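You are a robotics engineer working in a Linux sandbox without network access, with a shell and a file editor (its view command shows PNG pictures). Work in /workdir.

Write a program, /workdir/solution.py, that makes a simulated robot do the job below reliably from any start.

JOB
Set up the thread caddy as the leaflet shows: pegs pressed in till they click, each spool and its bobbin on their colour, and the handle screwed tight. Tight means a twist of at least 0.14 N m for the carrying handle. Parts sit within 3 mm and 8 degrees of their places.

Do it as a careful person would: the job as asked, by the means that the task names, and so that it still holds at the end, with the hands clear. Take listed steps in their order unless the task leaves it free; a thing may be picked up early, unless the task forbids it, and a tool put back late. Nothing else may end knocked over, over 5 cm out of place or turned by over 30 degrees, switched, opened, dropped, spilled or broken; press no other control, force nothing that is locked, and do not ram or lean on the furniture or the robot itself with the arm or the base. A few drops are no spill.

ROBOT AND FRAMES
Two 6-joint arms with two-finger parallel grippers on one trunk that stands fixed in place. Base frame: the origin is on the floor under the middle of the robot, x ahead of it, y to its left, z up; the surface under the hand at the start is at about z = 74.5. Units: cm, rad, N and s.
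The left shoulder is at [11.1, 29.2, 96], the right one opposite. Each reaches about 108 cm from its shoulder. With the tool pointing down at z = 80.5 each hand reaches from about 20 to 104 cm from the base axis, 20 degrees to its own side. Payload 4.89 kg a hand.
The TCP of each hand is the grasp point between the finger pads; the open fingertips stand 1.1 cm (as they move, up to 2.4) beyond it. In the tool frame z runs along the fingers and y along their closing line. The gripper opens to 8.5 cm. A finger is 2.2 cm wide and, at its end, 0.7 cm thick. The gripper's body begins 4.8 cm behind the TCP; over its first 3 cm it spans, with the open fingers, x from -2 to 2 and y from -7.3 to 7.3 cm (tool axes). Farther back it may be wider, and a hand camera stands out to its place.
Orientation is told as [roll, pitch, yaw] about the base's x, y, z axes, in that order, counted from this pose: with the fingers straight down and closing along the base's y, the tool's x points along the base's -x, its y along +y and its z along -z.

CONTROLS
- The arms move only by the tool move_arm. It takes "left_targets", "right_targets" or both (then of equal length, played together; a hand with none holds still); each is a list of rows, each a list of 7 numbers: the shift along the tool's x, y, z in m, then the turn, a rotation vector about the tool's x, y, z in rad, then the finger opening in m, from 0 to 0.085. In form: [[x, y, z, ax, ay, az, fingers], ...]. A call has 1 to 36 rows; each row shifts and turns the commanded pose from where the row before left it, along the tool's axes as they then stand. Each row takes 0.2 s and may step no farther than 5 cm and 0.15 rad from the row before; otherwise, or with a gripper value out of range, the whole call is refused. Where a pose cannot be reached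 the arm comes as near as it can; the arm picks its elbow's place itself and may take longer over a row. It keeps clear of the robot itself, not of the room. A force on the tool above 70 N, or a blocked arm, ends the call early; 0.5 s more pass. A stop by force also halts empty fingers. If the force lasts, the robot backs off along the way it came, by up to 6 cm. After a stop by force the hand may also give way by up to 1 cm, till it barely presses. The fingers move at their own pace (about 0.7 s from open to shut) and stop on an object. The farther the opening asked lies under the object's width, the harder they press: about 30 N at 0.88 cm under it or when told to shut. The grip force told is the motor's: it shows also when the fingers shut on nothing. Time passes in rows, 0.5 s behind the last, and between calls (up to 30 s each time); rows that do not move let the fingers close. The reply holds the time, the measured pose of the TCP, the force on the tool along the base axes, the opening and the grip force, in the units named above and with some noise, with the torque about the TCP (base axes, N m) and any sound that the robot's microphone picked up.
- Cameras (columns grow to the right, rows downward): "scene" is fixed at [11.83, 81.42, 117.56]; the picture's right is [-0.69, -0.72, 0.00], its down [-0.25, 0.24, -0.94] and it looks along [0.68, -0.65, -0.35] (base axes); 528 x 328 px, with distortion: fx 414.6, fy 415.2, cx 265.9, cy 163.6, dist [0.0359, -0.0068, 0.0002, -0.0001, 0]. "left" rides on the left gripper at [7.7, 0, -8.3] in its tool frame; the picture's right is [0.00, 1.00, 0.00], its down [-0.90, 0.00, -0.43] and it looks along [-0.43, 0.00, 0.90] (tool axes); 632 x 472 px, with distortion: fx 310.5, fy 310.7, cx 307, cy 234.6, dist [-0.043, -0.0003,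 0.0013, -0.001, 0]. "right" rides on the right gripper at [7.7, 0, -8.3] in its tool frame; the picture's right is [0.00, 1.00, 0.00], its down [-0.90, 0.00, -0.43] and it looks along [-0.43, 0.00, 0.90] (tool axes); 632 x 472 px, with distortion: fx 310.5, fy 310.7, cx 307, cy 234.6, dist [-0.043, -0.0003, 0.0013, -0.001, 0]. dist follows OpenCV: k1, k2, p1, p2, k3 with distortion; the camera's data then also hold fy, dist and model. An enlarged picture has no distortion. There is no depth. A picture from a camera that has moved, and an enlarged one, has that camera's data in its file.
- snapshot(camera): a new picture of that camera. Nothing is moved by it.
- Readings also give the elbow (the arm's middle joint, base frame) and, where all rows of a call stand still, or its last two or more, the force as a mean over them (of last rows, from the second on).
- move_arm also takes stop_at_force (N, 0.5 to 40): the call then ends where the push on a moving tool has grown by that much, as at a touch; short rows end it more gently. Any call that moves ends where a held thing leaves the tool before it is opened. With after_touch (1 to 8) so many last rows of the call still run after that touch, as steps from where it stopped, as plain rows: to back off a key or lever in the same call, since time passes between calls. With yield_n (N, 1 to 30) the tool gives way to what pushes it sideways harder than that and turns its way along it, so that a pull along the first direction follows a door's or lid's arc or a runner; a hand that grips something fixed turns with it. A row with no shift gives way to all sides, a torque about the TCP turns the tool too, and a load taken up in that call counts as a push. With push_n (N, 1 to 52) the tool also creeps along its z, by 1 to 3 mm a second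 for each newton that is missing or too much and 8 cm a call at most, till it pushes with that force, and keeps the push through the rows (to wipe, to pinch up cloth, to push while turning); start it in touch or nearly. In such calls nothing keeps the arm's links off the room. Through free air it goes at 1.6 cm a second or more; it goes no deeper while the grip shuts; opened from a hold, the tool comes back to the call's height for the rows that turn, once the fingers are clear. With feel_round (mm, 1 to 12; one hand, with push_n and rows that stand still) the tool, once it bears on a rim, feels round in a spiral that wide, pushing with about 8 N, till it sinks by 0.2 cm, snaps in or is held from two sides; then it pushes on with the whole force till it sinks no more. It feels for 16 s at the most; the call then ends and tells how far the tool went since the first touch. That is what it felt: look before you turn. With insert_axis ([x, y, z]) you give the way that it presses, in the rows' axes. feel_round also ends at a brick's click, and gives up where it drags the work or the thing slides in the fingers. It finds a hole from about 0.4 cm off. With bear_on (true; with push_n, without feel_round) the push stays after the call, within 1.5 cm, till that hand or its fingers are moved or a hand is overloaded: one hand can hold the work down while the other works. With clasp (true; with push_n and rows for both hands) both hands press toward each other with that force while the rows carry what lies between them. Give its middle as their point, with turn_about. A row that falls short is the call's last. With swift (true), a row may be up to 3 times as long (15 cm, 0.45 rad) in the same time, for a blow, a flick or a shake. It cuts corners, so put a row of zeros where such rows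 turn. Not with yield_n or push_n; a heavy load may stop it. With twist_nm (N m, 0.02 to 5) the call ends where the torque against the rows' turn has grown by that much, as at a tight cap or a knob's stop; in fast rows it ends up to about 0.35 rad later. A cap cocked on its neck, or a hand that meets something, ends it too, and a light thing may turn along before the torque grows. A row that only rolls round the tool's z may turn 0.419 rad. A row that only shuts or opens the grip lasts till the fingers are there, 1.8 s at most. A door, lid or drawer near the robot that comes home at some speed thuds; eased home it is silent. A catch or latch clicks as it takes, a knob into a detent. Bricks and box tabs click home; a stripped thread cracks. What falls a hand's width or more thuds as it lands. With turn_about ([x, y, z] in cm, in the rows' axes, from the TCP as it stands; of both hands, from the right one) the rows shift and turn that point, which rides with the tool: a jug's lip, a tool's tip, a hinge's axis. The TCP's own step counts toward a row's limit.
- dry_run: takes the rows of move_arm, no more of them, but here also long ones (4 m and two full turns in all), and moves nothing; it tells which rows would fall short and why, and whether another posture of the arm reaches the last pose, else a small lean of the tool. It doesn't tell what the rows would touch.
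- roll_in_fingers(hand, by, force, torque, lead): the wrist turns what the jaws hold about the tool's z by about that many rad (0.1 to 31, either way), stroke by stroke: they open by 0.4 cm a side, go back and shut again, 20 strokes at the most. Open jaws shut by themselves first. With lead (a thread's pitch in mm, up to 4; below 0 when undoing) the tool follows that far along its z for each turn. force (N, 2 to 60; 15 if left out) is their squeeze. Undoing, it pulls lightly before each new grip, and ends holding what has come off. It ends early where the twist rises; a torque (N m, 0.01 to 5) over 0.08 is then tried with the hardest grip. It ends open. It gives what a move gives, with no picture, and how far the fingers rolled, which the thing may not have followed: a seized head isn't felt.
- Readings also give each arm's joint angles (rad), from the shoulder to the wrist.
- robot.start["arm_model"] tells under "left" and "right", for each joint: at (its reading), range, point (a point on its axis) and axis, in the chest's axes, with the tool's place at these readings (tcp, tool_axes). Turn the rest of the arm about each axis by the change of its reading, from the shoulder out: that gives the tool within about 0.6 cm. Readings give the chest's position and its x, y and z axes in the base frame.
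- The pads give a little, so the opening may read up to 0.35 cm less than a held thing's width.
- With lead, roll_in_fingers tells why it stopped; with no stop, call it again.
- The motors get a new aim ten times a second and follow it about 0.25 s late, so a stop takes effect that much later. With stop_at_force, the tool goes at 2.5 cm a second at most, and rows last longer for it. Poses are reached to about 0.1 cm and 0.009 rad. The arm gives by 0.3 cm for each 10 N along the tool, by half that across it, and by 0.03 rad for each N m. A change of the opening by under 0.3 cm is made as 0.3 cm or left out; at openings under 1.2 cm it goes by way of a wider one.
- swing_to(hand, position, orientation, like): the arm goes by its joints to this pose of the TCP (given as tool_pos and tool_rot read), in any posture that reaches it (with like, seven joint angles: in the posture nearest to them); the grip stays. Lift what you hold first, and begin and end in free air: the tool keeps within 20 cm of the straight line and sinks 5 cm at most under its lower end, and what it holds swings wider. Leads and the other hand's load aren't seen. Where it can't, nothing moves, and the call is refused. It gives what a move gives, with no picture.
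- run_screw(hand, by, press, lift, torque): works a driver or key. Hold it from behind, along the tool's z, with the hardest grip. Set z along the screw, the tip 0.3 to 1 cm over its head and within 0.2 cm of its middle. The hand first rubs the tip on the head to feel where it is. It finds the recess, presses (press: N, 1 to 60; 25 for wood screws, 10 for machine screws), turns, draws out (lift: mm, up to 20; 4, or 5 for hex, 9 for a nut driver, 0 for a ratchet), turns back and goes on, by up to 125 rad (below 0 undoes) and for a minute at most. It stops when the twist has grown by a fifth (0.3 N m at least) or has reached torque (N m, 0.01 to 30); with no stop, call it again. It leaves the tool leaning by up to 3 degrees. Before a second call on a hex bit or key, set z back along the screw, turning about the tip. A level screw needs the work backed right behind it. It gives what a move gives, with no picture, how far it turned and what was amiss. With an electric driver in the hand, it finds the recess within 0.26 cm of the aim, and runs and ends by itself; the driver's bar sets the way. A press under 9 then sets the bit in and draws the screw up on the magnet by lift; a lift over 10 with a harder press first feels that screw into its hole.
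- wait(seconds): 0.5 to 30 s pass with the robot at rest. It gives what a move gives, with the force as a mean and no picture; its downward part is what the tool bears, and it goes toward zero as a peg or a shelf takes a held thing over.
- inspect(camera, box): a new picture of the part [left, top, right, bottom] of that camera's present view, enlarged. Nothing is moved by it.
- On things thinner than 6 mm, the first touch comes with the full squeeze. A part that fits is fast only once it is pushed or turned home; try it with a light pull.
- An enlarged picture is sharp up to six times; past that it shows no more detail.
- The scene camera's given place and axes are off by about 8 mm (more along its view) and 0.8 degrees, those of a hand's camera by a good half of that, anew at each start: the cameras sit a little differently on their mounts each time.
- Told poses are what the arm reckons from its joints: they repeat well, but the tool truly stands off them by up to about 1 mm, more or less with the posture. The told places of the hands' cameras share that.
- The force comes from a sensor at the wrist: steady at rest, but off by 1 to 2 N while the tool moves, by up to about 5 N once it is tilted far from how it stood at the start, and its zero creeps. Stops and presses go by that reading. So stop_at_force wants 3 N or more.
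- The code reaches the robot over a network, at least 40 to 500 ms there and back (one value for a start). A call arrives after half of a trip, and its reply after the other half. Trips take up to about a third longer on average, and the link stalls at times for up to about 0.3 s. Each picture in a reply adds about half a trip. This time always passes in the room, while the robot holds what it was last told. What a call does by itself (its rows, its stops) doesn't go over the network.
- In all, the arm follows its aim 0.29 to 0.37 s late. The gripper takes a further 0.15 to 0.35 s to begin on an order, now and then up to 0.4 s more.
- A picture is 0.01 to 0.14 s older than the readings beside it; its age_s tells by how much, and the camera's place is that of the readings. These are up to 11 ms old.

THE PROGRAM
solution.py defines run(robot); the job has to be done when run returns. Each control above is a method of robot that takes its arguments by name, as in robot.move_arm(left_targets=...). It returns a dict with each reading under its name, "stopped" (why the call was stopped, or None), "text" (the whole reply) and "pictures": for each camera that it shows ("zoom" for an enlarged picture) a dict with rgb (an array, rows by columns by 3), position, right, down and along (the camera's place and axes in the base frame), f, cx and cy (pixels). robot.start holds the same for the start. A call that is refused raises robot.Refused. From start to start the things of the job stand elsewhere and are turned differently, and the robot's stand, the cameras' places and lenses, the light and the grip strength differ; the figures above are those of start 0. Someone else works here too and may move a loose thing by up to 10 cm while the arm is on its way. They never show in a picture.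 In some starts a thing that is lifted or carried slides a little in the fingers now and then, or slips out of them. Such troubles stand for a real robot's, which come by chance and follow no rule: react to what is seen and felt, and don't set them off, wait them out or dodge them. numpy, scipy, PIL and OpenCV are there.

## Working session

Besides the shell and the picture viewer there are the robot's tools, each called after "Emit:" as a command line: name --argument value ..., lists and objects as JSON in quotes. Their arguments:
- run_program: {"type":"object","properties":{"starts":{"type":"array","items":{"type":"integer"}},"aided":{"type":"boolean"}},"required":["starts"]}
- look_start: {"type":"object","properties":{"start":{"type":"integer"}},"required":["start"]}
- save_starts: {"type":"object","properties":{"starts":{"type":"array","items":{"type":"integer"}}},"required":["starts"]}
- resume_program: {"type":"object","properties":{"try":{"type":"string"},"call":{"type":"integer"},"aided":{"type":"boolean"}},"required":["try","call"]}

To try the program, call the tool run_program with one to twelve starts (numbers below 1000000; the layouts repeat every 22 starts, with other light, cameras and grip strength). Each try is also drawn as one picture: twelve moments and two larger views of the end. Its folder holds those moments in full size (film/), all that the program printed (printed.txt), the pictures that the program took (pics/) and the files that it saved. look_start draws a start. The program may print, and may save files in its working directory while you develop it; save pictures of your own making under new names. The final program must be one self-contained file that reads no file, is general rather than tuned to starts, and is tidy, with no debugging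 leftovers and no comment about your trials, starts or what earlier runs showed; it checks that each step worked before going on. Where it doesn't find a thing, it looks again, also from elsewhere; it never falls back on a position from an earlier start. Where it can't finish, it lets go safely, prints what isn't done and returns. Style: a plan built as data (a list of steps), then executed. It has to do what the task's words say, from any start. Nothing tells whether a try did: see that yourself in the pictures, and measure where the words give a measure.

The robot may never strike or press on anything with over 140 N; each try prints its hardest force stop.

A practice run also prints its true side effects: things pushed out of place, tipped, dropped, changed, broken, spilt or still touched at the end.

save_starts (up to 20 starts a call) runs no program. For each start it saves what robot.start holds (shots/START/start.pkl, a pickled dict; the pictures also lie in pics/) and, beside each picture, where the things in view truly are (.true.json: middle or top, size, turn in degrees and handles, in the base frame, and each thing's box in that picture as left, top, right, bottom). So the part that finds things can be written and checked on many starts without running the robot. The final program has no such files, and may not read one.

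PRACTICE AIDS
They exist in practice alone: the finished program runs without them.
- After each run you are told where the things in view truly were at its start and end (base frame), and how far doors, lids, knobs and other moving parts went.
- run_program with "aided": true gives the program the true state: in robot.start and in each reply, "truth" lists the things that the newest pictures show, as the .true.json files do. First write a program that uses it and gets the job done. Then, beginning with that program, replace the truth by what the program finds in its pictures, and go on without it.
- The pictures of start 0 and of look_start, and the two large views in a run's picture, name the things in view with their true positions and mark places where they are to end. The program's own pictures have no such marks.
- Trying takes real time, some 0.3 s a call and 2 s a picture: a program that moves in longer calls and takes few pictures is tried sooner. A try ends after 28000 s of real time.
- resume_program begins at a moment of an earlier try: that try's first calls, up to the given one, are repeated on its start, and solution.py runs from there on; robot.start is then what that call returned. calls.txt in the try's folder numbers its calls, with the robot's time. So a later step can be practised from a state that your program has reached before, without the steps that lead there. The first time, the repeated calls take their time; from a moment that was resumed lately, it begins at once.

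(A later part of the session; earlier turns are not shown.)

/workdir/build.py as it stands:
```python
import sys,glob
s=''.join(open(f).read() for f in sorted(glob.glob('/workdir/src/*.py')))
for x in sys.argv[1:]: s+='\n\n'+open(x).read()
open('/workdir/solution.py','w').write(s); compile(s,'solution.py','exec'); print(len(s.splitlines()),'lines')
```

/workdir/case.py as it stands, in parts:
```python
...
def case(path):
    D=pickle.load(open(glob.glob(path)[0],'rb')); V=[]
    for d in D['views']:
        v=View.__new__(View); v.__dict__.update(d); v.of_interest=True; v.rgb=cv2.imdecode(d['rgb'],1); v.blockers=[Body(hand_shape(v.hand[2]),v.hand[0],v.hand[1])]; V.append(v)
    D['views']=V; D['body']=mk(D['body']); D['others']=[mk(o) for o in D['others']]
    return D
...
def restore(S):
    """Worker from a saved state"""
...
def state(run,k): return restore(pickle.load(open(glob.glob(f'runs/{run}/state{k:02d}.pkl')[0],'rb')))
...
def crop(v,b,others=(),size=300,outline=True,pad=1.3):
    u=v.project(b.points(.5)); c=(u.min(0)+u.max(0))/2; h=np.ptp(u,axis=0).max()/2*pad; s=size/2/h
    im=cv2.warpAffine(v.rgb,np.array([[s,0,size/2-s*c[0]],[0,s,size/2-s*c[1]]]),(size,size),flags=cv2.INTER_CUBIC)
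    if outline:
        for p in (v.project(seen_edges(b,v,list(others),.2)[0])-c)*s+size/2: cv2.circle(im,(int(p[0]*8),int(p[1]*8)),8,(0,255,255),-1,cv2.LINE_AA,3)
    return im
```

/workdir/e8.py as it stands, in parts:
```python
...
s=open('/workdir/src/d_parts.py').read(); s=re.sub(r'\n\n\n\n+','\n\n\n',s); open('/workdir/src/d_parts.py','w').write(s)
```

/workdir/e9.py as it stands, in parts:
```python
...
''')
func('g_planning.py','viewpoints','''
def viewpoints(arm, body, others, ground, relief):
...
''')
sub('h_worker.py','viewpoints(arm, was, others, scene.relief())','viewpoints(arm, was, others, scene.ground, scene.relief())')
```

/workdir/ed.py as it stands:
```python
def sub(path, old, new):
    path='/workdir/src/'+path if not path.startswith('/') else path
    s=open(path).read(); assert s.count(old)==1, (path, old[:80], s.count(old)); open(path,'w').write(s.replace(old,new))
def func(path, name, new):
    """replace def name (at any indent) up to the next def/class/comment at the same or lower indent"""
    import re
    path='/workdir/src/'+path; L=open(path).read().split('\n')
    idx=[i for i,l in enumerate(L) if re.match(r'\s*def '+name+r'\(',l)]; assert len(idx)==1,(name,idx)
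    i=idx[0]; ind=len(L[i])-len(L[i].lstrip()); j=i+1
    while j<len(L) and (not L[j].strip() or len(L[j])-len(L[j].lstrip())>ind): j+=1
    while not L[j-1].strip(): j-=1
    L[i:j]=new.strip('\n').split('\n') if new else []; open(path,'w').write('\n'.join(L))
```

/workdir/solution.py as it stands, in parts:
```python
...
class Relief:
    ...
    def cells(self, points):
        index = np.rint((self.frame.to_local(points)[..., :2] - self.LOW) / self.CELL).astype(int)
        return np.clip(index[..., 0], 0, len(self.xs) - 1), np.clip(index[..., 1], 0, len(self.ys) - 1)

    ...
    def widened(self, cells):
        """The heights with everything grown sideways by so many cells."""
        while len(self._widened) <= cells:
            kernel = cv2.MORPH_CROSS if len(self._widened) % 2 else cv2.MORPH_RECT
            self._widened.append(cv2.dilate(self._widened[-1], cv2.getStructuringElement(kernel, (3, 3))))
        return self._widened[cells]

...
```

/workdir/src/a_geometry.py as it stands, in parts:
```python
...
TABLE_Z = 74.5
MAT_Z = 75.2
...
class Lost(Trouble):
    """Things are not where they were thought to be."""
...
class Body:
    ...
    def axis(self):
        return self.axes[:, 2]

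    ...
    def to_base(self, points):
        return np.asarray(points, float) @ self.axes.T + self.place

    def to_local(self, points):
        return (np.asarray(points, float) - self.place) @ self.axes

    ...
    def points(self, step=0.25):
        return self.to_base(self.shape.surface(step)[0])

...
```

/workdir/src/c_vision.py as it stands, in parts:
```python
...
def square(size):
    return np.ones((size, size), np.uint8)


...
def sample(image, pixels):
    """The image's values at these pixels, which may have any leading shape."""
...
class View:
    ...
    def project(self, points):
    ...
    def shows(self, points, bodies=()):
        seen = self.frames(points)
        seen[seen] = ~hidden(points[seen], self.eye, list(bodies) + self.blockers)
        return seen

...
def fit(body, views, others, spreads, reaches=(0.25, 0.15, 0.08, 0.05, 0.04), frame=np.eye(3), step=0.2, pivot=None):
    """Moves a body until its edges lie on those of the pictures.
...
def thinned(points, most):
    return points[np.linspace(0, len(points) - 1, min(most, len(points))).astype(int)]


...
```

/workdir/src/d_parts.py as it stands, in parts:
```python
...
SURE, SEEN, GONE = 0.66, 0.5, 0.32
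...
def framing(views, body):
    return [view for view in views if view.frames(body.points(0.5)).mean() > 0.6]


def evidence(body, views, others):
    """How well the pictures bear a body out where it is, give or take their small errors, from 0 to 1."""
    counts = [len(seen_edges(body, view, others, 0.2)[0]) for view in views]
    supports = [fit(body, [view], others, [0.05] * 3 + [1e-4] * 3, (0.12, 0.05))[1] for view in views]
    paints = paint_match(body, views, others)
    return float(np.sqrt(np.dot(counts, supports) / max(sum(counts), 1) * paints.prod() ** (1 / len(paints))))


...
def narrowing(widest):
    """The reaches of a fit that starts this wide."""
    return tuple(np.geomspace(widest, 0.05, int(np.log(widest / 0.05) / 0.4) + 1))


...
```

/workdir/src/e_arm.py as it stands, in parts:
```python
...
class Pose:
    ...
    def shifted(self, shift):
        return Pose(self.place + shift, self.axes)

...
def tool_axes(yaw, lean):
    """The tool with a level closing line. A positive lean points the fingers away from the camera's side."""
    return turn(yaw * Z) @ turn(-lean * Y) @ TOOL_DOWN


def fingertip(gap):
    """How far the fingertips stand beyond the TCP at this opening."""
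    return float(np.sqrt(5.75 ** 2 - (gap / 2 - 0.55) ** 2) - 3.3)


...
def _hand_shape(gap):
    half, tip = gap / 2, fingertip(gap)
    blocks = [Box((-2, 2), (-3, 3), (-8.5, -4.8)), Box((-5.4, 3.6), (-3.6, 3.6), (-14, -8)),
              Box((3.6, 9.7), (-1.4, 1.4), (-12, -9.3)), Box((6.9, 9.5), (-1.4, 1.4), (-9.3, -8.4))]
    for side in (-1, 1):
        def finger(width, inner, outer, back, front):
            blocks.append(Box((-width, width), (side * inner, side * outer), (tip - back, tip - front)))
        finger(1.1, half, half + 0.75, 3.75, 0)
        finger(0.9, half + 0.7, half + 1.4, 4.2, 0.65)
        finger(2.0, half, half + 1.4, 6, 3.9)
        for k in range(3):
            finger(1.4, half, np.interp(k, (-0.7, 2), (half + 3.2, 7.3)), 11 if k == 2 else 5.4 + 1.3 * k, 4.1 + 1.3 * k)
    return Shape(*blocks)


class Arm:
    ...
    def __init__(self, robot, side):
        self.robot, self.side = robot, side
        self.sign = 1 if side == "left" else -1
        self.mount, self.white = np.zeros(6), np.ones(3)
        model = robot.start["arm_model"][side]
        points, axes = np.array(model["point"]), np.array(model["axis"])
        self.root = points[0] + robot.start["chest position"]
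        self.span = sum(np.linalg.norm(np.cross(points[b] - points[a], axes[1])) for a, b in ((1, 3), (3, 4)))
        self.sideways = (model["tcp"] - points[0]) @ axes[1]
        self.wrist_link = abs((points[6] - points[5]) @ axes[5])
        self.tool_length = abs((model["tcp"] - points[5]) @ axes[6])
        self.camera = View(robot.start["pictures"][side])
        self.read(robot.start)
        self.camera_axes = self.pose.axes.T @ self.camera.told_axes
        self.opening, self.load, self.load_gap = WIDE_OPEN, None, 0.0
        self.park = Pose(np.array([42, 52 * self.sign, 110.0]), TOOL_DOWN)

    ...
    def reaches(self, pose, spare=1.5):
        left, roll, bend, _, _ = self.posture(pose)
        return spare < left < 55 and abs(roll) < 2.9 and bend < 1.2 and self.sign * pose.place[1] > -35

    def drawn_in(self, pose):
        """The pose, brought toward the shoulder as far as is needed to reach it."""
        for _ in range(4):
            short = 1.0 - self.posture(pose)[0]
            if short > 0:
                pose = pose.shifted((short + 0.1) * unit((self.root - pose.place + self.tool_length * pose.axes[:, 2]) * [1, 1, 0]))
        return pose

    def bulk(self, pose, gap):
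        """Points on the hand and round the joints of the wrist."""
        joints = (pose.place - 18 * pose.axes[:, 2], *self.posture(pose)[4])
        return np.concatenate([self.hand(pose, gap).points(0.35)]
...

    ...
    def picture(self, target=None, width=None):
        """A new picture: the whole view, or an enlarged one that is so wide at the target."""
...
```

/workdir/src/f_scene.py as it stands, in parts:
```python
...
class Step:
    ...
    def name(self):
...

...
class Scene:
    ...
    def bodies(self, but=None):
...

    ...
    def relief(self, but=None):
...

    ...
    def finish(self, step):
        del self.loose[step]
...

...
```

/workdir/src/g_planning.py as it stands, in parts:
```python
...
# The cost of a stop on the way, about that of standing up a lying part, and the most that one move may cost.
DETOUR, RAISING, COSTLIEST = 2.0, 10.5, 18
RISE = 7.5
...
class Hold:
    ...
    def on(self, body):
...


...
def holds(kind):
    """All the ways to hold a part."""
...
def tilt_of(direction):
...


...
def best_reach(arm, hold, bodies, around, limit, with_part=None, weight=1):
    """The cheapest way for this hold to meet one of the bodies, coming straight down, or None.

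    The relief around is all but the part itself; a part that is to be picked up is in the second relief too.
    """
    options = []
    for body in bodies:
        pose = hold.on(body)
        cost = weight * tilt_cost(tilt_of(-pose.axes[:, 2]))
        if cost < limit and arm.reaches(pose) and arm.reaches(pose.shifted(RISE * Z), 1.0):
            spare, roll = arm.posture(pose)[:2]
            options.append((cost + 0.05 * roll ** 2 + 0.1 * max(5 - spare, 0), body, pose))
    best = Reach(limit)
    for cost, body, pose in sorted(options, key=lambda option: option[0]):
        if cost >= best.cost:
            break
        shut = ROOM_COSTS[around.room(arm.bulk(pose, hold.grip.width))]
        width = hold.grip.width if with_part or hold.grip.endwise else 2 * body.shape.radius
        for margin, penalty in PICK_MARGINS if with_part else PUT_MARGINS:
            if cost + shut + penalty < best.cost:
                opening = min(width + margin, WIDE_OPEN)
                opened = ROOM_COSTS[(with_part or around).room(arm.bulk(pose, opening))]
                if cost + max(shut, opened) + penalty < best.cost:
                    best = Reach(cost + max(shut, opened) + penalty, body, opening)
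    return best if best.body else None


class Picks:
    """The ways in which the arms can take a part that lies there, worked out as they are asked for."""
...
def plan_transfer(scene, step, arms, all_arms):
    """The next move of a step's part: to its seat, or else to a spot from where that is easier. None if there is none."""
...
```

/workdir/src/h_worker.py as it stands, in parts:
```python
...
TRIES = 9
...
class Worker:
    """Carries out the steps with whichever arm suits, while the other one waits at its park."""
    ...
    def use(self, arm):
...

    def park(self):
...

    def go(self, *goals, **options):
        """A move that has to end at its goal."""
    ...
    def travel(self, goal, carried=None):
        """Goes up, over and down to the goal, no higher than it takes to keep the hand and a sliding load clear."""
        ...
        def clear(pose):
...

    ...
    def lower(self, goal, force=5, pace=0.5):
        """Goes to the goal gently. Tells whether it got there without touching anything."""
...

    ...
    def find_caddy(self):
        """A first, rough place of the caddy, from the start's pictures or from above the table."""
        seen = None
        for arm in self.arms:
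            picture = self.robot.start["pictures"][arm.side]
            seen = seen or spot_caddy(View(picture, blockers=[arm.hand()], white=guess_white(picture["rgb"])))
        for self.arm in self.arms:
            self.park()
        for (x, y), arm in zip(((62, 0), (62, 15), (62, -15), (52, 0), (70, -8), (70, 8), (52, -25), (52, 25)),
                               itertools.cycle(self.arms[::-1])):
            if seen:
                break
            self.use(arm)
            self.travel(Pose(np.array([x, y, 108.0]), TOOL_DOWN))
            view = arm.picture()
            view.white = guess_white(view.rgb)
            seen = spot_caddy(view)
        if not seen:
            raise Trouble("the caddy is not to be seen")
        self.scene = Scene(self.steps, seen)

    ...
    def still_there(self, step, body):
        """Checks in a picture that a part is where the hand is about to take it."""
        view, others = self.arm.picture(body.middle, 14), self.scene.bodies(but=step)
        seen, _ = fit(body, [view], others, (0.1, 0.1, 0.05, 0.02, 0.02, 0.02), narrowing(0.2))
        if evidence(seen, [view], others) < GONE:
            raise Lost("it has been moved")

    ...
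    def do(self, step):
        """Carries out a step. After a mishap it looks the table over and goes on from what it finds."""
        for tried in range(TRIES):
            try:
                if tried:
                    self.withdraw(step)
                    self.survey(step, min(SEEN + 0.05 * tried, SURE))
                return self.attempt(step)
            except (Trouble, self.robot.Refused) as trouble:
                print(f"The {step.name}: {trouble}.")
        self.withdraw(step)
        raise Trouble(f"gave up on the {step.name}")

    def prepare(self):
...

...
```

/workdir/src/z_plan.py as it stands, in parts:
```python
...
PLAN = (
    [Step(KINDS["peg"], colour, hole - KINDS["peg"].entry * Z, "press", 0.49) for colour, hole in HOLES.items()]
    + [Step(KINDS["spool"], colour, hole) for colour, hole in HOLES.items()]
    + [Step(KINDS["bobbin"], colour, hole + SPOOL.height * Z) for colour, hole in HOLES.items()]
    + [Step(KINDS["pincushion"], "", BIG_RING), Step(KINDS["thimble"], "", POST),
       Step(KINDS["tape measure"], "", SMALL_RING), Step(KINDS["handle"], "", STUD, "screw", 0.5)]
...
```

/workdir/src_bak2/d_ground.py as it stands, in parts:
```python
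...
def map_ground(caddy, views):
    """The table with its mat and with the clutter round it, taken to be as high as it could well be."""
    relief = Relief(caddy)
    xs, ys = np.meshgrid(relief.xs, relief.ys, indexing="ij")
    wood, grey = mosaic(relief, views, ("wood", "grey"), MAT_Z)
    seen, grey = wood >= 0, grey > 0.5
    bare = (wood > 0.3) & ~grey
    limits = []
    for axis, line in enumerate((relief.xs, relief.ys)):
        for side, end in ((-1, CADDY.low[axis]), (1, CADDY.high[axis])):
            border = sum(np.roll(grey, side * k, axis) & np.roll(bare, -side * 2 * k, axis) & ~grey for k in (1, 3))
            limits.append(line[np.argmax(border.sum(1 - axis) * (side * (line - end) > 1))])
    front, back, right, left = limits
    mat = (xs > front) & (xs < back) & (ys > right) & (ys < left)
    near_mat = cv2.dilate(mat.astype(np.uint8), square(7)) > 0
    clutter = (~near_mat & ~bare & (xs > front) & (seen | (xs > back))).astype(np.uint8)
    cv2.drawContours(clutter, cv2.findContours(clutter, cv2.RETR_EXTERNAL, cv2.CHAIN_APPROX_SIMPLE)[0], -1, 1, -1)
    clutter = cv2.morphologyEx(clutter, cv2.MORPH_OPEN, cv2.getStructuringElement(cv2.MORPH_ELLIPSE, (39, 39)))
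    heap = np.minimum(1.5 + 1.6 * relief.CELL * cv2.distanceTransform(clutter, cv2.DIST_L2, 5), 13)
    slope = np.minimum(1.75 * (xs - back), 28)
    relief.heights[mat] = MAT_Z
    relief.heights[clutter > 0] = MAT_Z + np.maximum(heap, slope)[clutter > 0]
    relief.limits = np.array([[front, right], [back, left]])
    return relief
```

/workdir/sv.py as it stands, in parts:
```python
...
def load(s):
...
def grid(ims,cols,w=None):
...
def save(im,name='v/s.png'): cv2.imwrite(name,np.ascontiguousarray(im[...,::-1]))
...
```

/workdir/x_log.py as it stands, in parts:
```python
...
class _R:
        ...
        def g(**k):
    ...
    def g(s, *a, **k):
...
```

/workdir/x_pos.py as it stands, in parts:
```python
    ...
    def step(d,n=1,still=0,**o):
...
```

```bash
cd /workdir && export OMP_NUM_THREADS=1 OPENBLAS_NUM_THREADS=1 && cat > t20.py <<'E'
from case import *
import time,resource
for r in ('025_start71','025_start73','025_start68'):
    w=state(r,18); t=time.time(); T=plan_transfer(w.scene,PLAN[18],w.arms,w.arms); print(r,T and (T.cost,T.hold.grip),time.time()-t,resource.getrusage(0).ru_maxrss//1024)
ims=[]
for f in ('runs/025_start68/0452_trouble.pkl','runs/025_start70/0404_trouble.pkl','runs/025_start70/0205_trouble.pkl','runs/025_start66/0181_trouble.pkl'):
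    D=case(f)
    for v in D['views']: ims+=[crop(v,D['body'],D['others'],size=380,pad=1.8)]
save(grid(ims,4))
E
python t20.py
```

```text
025_start71 (np.float64(5.327237813383709), Grip(height=9.1, width=3.38, reach=1.5, cost=0, offsets=(0, 0.5), endwise=False)) 0.712317705154419 186
025_start73 (np.float64(0.5968114792917226), Grip(height=9.1, width=3.38, reach=1.5, cost=0, offsets=(0, 0.5), endwise=False)) 0.6161084175109863 223
025_start68 None 2.8718984127044678 223
```

View /workdir/v/s.png

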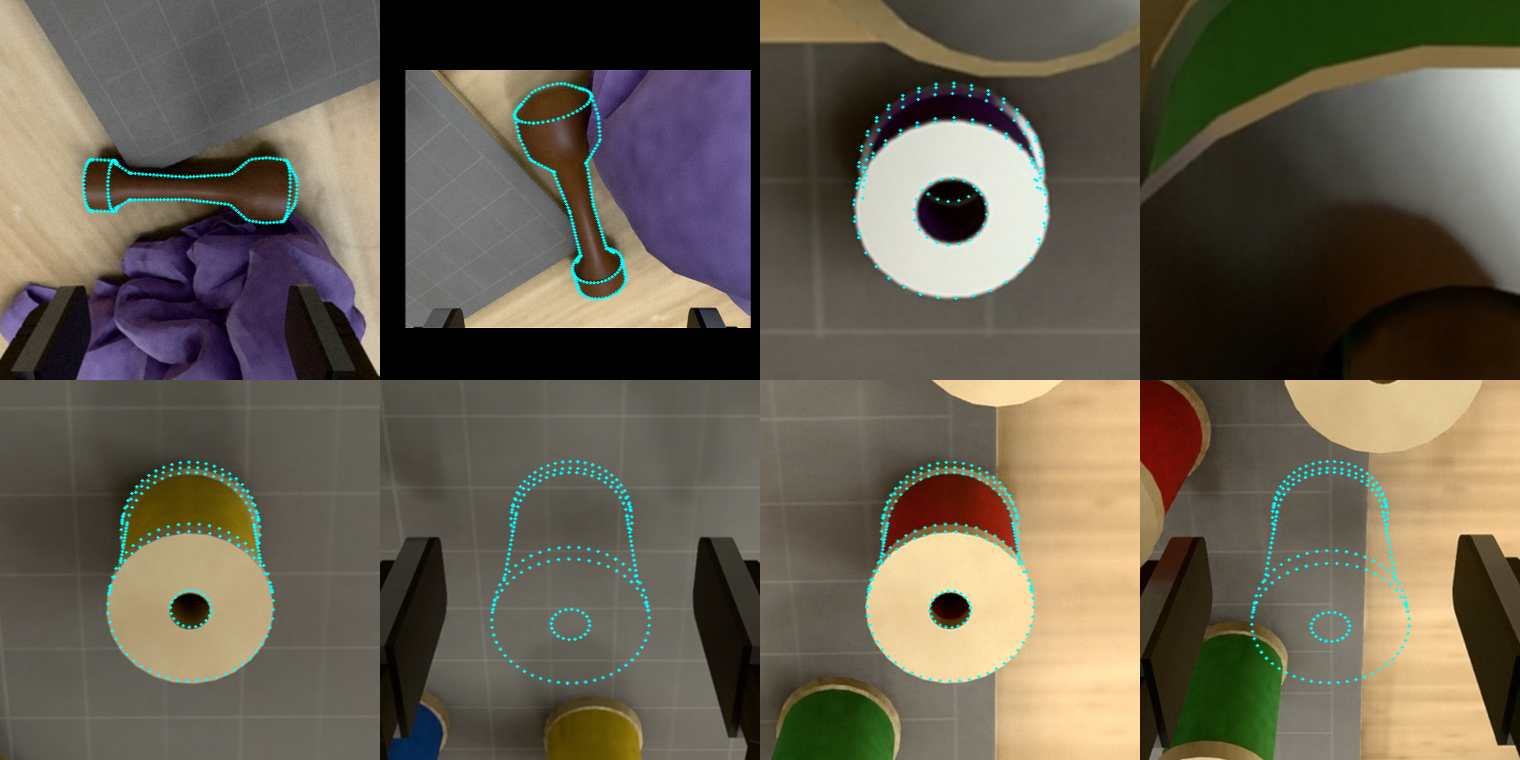

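```bash
cd /workdir && export OMP_NUM_THREADS=1 OPENBLAS_NUM_THREADS=1 && cat > t21.py <<'E'
from case import *
ims=[]
for r in ('025_start68','025_start72'):
    w=state(r,18); sc=w.scene; g=sc.ground; V=case(sorted(glob.glob(f'runs/{r}/*_survey.pkl'))[0])['views'][:16]
    h=cv2.applyColorMap(np.clip((g.heights-TABLE_Z)*18,0,255).astype(np.uint8),cv2.COLORMAP_JET)[...,::-1].copy()
    c=g.cells(sc.loose[PLAN[18]].points(.3)); h[c]=255
    P=g.grid(MAT_Z); b=sc.loose[PLAN[18]]
    sl=(slice(180,460),slice(660,940)); ims.append(h[sl])
    for v in framing(V,b)[:3]: ims.append(sample(v.rgb,v.project(P))[sl])
    while len(ims)%4: ims.append(0*ims[0])
save(grid(ims,4,380))
E
python t21.py
```

```text
(no output)
```

View /workdir/v/s.png

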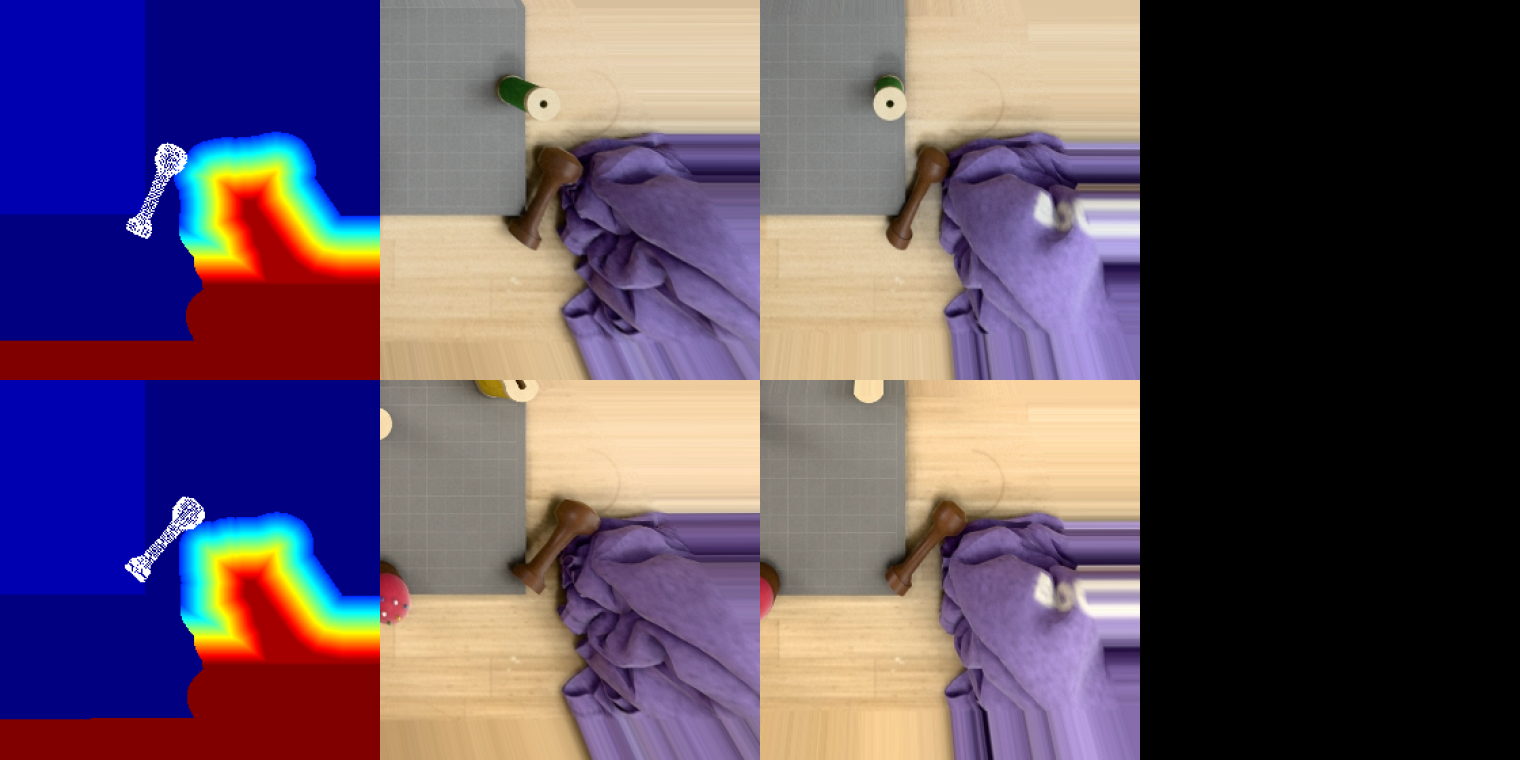

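```bash
cd /workdir && export OMP_NUM_THREADS=1 OPENBLAS_NUM_THREADS=1 && cat > t22.py <<'E'
from case import *
D=case('runs/025_start68/0452_trouble.pkl'); w=restore(D['state']); sc=w.scene; st=PLAN[18]; b=sc.loose[st]; around=sc.relief(but=st); P=Picks(st.kind,b,around); arm=w.arms[0]
print(sc.caddy.to_local(b.place),b.axis@sc.caddy.axes,sc.ground.limits)
for h in holds(st.kind):
    if abs(abs(h.lean)-1.57)>.8 or abs(h.cost-h.grip.cost)>0 : continue
    for bb in P.ends[0]:
        p=h.on(bb)
        if abs(p.axes[2,1])<.01 and tilt_of(-p.axes[:,2])<1.1 and h.grip.height<5 and round(h.lean/np.pi*20)%2==0:
            pts=arm.bulk(p,h.grip.width+.9); d=around.widened(1)[around.cells(pts)]-pts[:,2]; i=d.argmax()
            print(h.grip.height,h.grip.reach,f"lean {h.lean:.2f}",arm.reaches(p),f"{d[i]:.2f}",(pts[i]-p.place)@p.axes,sc.caddy.to_local(pts[i]))
E
python t22.py
```

```text
[10.72 42.04  0.65] [-0.91  0.42  0.04] [[-24.3  -43.05]
 [  8.7   43.05]]
4.4 0.9 lean -2.20 True 12.10 [ -6.05   1.48 -22.34] [25.02 37.02 15.9 ]
4.4 0.9 lean -1.88 True 1.55 [-1.4   7.3  -4.27] [12.82 49.12  5.79]
4.4 0.9 lean -1.57 True 1.87 [ 1.4   7.3  -4.27] [ 8.74 51.02  6.67]
4.4 0.9 lean -1.26 True 3.64 [ 1.4   7.3  -4.27] [ 7.15 51.76  6.01]
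4.4 0.9 lean -0.94 True 5.86 [ 1.4   7.3  -4.27] [ 5.82 52.38  4.85]
4.4 0.9 lean 0.94 True 5.86 [-1.4  -7.3  -4.27] [ 5.82 52.38  4.85]
4.4 0.9 lean 1.26 True 3.64 [-1.4  -7.3  -4.27] [ 7.15 51.76  6.01]
4.4 0.9 lean 1.57 True 1.87 [-1.4  -7.3  -4.27] [ 8.74 51.02  6.67]
4.4 0.9 lean 1.88 True 1.55 [ 1.4  -7.3  -4.27] [12.82 49.12  5.79]
4.4 0.9 lean 2.20 True 12.10 [  6.05  -1.48 -22.34] [25.02 37.02 15.9 ]
4.4 0.6 lean -2.20 True 11.86 [ -6.05   1.48 -22.34] [25.19 36.94 16.13]
4.4 0.6 lean -1.88 True 1.53 [-1.4   7.3  -4.27] [12.91 49.08  6.08]
4.4 0.6 lean -1.57 True 1.57 [ 1.4   7.3  -4.27] [ 8.75 51.02  6.97]
4.4 0.6 lean -1.26 True 3.35 [ 1.4   7.3  -4.27] [ 7.07 51.8   6.3 ]
4.4 0.6 lean -0.94 True 5.61 [ 1.4   7.3  -4.27] [ 5.67 52.45  5.1 ]
4.4 0.6 lean 0.94 True 5.61 [-1.4  -7.3  -4.27] [ 5.67 52.45  5.1 ]
4.4 0.6 lean 1.26 True 3.35 [-1.4  -7.3  -4.27] [ 7.07 51.8   6.3 ]
4.4 0.6 lean 1.57 True 1.57 [-1.4  -7.3  -4.27] [ 8.75 51.02  6.97]
4.4 0.6 lean 1.88 True 1.53 [ 1.4  -7.3  -4.27] [12.91 49.08  6.08]
4.4 0.6 lean 2.20 True 11.86 [  6.05  -1.48 -22.34] [25.19 36.94 16.13]
0.6 0.9 lean -2.20 True 17.75 [ -5.4    3.6  -13.67] [24.02 39.82  9.29]
0.6 0.9 lean -1.88 True 5.01 [ -6.     2.11 -22.85] [23.74 38.31 21.49]
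0.6 0.9 lean -1.57 True 3.47 [-1.05  7.3  -4.39] [14.4  48.38  6.51]
0.6 0.9 lean -1.26 True 2.28 [-0.7   5.6  -1.79] [12.33 47.47  4.02]
0.6 0.9 lean -0.94 True 3.69 [ 1.4   7.3  -4.39] [ 9.23 50.79  4.76]
0.6 0.9 lean 0.94 True 3.69 [-1.4  -7.3  -4.39] [ 9.23 50.79  4.76]
0.6 0.9 lean 1.26 True 2.28 [ 0.7  -5.6  -1.79] [12.33 47.47  4.02]
0.6 0.9 lean 1.57 True 3.47 [ 1.05 -7.3  -4.39] [14.4  48.38  6.51]
0.6 0.9 lean 1.88 True 16.60 [ 9.7  -1.4  -9.64] [22.49 38.11  7.81]
0.6 0.9 lean 2.20 True 23.57 [ 9.7  -1.4  -9.97] [24.1  37.36  3.73]
```

```bash
cd /workdir && python - <<'E'
import cv2,glob,numpy as np
ims=[cv2.imread(sorted(glob.glob(f'runs/025_start{s}/pics/*scene.png'))[0]) for s in (68,72,75)]
cv2.imwrite('v/s.png',np.hstack(ims))
E
grep -h "TROUBLE\|slipped\|read" runs/025_start{77,79,71,73,76}/log.txt | cut -c1-200
```

```text
67s read 16 pics 23s  
769s TROUBLE in go call 393 it has slipped out of the fingers
797s read 16 pics 3s  
824s TROUBLE in go call 430 it has slipped out of the fingers
852s read 16 pics 4s  pincushion e0.84 at[ 1.6 34.8  2. ] 
1322s read 16 pics 1s  
76s read 16 pics 21s  
629s TROUBLE in look call 285 the blue bobbin is not where it was
663s read 16 pics 6s  blue bobbin e0.81 at[-21.  -21.4   0.6] 
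1074s TROUBLE in go call 485 it has slipped out of the fingers
1115s read 16 pics 13s  handle e0.76 at[ 2.2 31.1  1.6] 
1423s read 16 pics 1s  
74s read 16 pics 26s  
72s read 16 pics 25s  
71s read 16 pics 22s  
495s TROUBLE in go call 250 it has slipped out of the fingers
525s read 16 pics 8s  blue spool e0.81 at[-23.8  30.6   1.6] 
```

View /workdir/v/s.png

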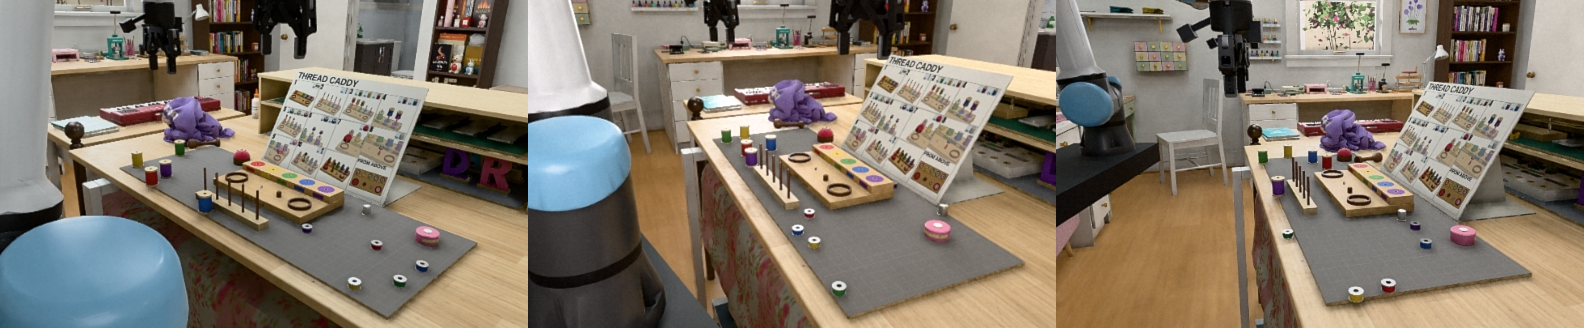

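```bash
cd /workdir && export OMP_NUM_THREADS=1 OPENBLAS_NUM_THREADS=1 && cat > e10.py <<'E'
from ed import *
sub('d_ground.py','''    """The table with its mat and with the clutter round it, taken to be as high as it could well be."""''',
'''    """The table with its mat and with the clutter round it, taken to be as high as it could well be.

    What begins right behind the mat is the leaflet, which slopes up on its stand.
    """''')
sub('d_ground.py','''    slope = np.minimum(1.75 * (xs - back), 28)
''','''    leaflet = (clutter * (np.abs(xs - back - 4) < 1) * (ys > right) * (ys < left)).max(0, keepdims=True)
    slope = np.minimum(1.75 * (xs - back), 28) * cv2.dilate(leaflet, square(15))
''')
sub('e_arm.py','(-9.3, -8.4)','(-9.3, -8.0)')
sub('e_arm.py','''        self.park = Pose(''','''        self.mishaps = []
        self.park = Pose(''')
sub('e_arm.py','''    def drawn_in(self''','''    def mishaps_at(self, pose):
        """How often something has gone wrong in the present step with the hand at or over this pose."""
        return sum(np.linalg.norm((pose.place - other.place)[:2]) < 1.5 and np.linalg.norm(pose.axes - other.axes) < 0.5
                   for other in self.mishaps)

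    def drawn_in(self''')
sub('g_planning.py','''0.1 * max(5 - spare, 0), body''','''0.1 * max(5 - spare, 0) + arm.mishaps_at(pose), body''')
sub('h_worker.py','''        """Checks in a picture that a part is where the hand is about to take it."""
        view, others = self.arm.picture(body.middle, 14), self.scene.bodies(but=step)
        seen, _ = fit(body, [view], others, (0.1, 0.1, 0.05, 0.02, 0.02, 0.02), narrowing(0.2))
        if evidence(seen, [view], others) < GONE:
            raise Lost("it has been moved")''','''        """Checks that a part is where the hand is about to take it, unless the view from here has proved to be poor."""
        view, others = self.arm.picture(body.middle, 14), self.scene.bodies(but=step)
        if view.shows(thinned(body.points(0.5), 60), others).mean() > 0.3 and self.arm.mishaps_at(self.arm.pose) < 2:
            seen, _ = fit(body, [view], others, (0.1, 0.1, 0.05, 0.02, 0.02, 0.02), narrowing(0.2))
            if evidence(seen, [view], others) < GONE:
                raise Lost("it has been moved")''')
sub('h_worker.py','''        for tried in range(TRIES):
            try:''','''        for arm in self.arms:
            arm.mishaps.clear()
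        for tried in range(TRIES):
            try:''')
sub('h_worker.py','''                print(f"The {step.name}: {trouble}.")
''','''                print(f"The {step.name}: {trouble}.")
                self.arm.mishaps.append(self.arm.pose)
''')
E
python e10.py; cat > tp2.py <<'E'
"""plans all steps from the first state of saved runs"""
from case import *
import multiprocessing as mp,time
def one(f):
    w=restore(pickle.load(open(f,'rb'))); sc=w.scene; out=[]; t0=time.time()
    V=case(sorted(glob.glob(f[:-11]+'*_survey.pkl'))[0])['views'][:16]; sc.ground=map_ground(sc.ground.frame,V)
    for st in PLAN:
        if st not in sc.loose: out.append(f'{st.name} MISSING'); sc.done.append(st); continue
        way=[]
        for _ in range(4):
            t=plan_transfer(sc,st,w.arms,w.arms)
            if not t: way.append('NONE'); break
            way.append(f"{t.arm.side[0]}{t.cost:.0f}{'' if t.to_seat else 'u' if t.put.body.axis[2]>.9 else 'L'}")
            if t.to_seat: break
            sc.loose[st]=t.put.body
        if len(way)>1 or not t or t.cost>6: out.append(f"{st.kind.name[:3]}{st.colour[:1]}:"+','.join(way))
        sc.finish(st)
    n=int(f.split('start')[1].split('/')[0]); return f"{n}({n%22}) "+' '.join(out)
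if __name__=='__main__':
    cv2.setNumThreads(1)
    with mp.Pool(2) as p:
        for r in p.imap(one,[f for a in sys.argv[1:] for f in sorted(glob.glob(f'runs/{a}/state00.pkl'))]): print(r,flush=True)
E
python tp2.py '025*' '022*'
```

```text
66(0) bobg:r0u,l0 han:l6u,l0
68(2) han:l10L,l5u,l0
70(4) han:l1L,l5u,l0
71(5) han:l5u,l0
72(6) han:l4L,l5u,l0
73(7) pin:l3u,l0 han:l1L,l5u,l0
75(9) bobr:r0u,l0 boby:r0u,l0 bobb:r0u,l0 han:l1L,l5u,l0
76(10) han:l5u,l0
77(11) han:l9u,l0
79(13) han:l5u,l0
22(0) bobg:r0u,l0 han:l6u,l0
38(16) spor:l6u,l0 spoy:l6u,l0 han:l6u,l0
42(20) spoy:l6u,l0 han:l5u,l0
43(21) han:l5u,l0
45(1) spog:l6u,l0 boby:r0u,l0 han:l4L,l5u,l0
46(2) han:NONE
47(3) spop:l0u,r0 han:l5u,l0
52(8) spop:l6u,r0 han:l5u,l0
```

```bash
cd /workdir && cat > x_shirt.py <<'E'
def _run(robot):
    w = Worker(robot, PLAN); w.prepare(); arm = w.arms[0]; w.use(arm); c = w.scene.caddy; arm.opening = 0; out = []
    for x, y in ((8, 48), (8, 50), (8, 52), (8, 55), (12, 48), (12, 50), (12, 52), (15, 49.5), (15, 52), (3, 49), (3, 52), (1, 52), (-1, 54), (14.5, 47.5)):
        p = c.to_base([x, y, 0]); top = Pose(p + 18 * Z, tool_axes(c.yaw + 1.57, 0))
        w.travel(top); w.lower(top.shifted(-15.8 * Z), 3.5, 0.25)
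        out.append(f"{x},{y}:{arm.pose.place[2] - fingertip(0) - MAT_Z:.1f}/{w.scene.ground.heights[w.scene.ground.cells(p)] - MAT_Z:.1f}"); w.go(top)
    print(' '.join(out)); w.park()
E
python build.py x_log.py x_shirt.py
```

```text
2198 lines
```

Emit:
run_program --starts '[46]' --aided true

```text
start 46: the program ran to its end; ended at 346 s after 104 calls; force stops 0; side effects: none; picture: runs/026_start46/film.png
truly, at the start (base frame, cm): red spool middle [44.3, 28.1, 77.4], turned -172.0 degrees; red bobbin middle [62.7, -27.4, 75.8], turned 100.0 degrees; yellow spool middle [47.7, 43.0, 77.4], turned -144.0 degrees; yellow bobbin middle [49.3, -32.5, 75.8], turned 1.0 degrees; green spool middle [62.3, 44.7, 77.4], turned 3.0 degrees; green bobbin middle [55.8, -36.8, 75.8], turned 105.0 degrees; blue spool middle [46.2, 6.5, 77.4], turned 150.0 degrees; blue bobbin middle [62.8, -36.8, 75.8], turned 129.0 degrees; purple spool middle [49.9, 30.9, 77.4], turned -129.0 degrees; purple bobbin middle [57.1, -14.3, 75.8], turned 4.0 degrees; pincushion middle [72.3, 26.7, 77.2], turned 48.0 degrees; thimble middle [73.3, -17.2, 76.4], turned 48.0 degrees; tape measure middle [72.8, -32.0, 76.3], turned -14.0 degrees; spool peg middle [49.8, 11.8, 79.4], turned -87.0 degrees; spool peg middle [50.0, 7.3, 79.4], turned -87.0 degrees; spool peg middle [50.2, 2.9, 79.4], turned -87.0 degrees
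truly, at the end (base frame, cm): red spool middle [44.3, 28.1, 77.4], turned -172.0 degrees; red bobbin middle [62.7, -27.4, 75.8], turned 100.0 degrees; yellow spool middle [47.7, 43.0, 77.4], turned -144.0 degrees; yellow bobbin middle [49.3, -32.5, 75.8], turned 1.0 degrees; green spool middle [62.3, 44.7, 77.4], turned 3.0 degrees; green bobbin middle [55.8, -36.8, 75.8], turned 105.0 degrees; blue spool middle [46.2, 6.5, 77.4], turned 150.0 degrees; blue bobbin middle [62.8, -36.8, 75.8], turned 129.0 degrees; purple spool middle [49.9, 30.9, 77.4], turned -129.0 degrees; purple bobbin middle [57.1, -14.3, 75.8], turned 4.0 degrees; pincushion middle [72.3, 26.7, 77.2], turned 48.0 degrees; thimble middle [73.3, -17.2, 76.4], turned 48.0 degrees; tape measure middle [72.8, -32.0, 76.3], turned -14.0 degrees; spool peg middle [49.8, 11.8, 79.4], turned -87.0 degrees; spool peg middle [50.0, 7.3, 79.4], turned -87.0 degrees; spool peg middle [50.2, 2.9, 79.4], turned -87.0 degrees
8,48:0.0/3.2 8,50:2.0/6.5 8,52:3.2/9.7 8,55:2.9/13.0 12,48:0.4/2.4 12,50:0.6/5.0 12,52:2.1/7.9 15,49.5:0.5/2.6 15,52:0.7/6.2 3,49:2.4/4.4 3,52:2.4/6.1 1,52:1.3/2.9 -1,54:-0.4/-0.7 14.5,47.5:-0.4/-0.7
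done 0 real 3248 cpu 25
```

```bash
cd /workdir && export OMP_NUM_THREADS=1 OPENBLAS_NUM_THREADS=1 && python - <<'E'
from ed import *
sub('d_ground.py','1.5 + 1.6 * relief.CELL','1.0 + 1.1 * relief.CELL')
sub('d_ground.py','taken to be as high as it could well be.','taken to rise from its edges like a heap of cloth.')
E
python tp2.py '025_start68' 025_start72 022_start46 '024_start[26]' 2>&1 | tail -5
```

```text
68(2) han:l3L,l5u,l0
72(6) han:l12u,l0
46(2) han:l6L,l5u,l0
```

```bash
cd /workdir && export OMP_NUM_THREADS=1 OPENBLAS_NUM_THREADS=1 && sed -i 's/DETOUR, RAISING, COSTLIEST = 2.0, 10.5, 18/DETOUR, RAISING, COSTLIEST = 2.0, 8.5, 18/' src/g_planning.py && python tp2.py '025_start68' 025_start72 025_start77 022_start46 && python build.py x_log.py
```

```text
68(2) han:l3L,l5u,l0
72(6) han:l12u,l0
77(11) han:l0L,l5u,l0
46(2) han:l6L,l5u,l0
2189 lines
```

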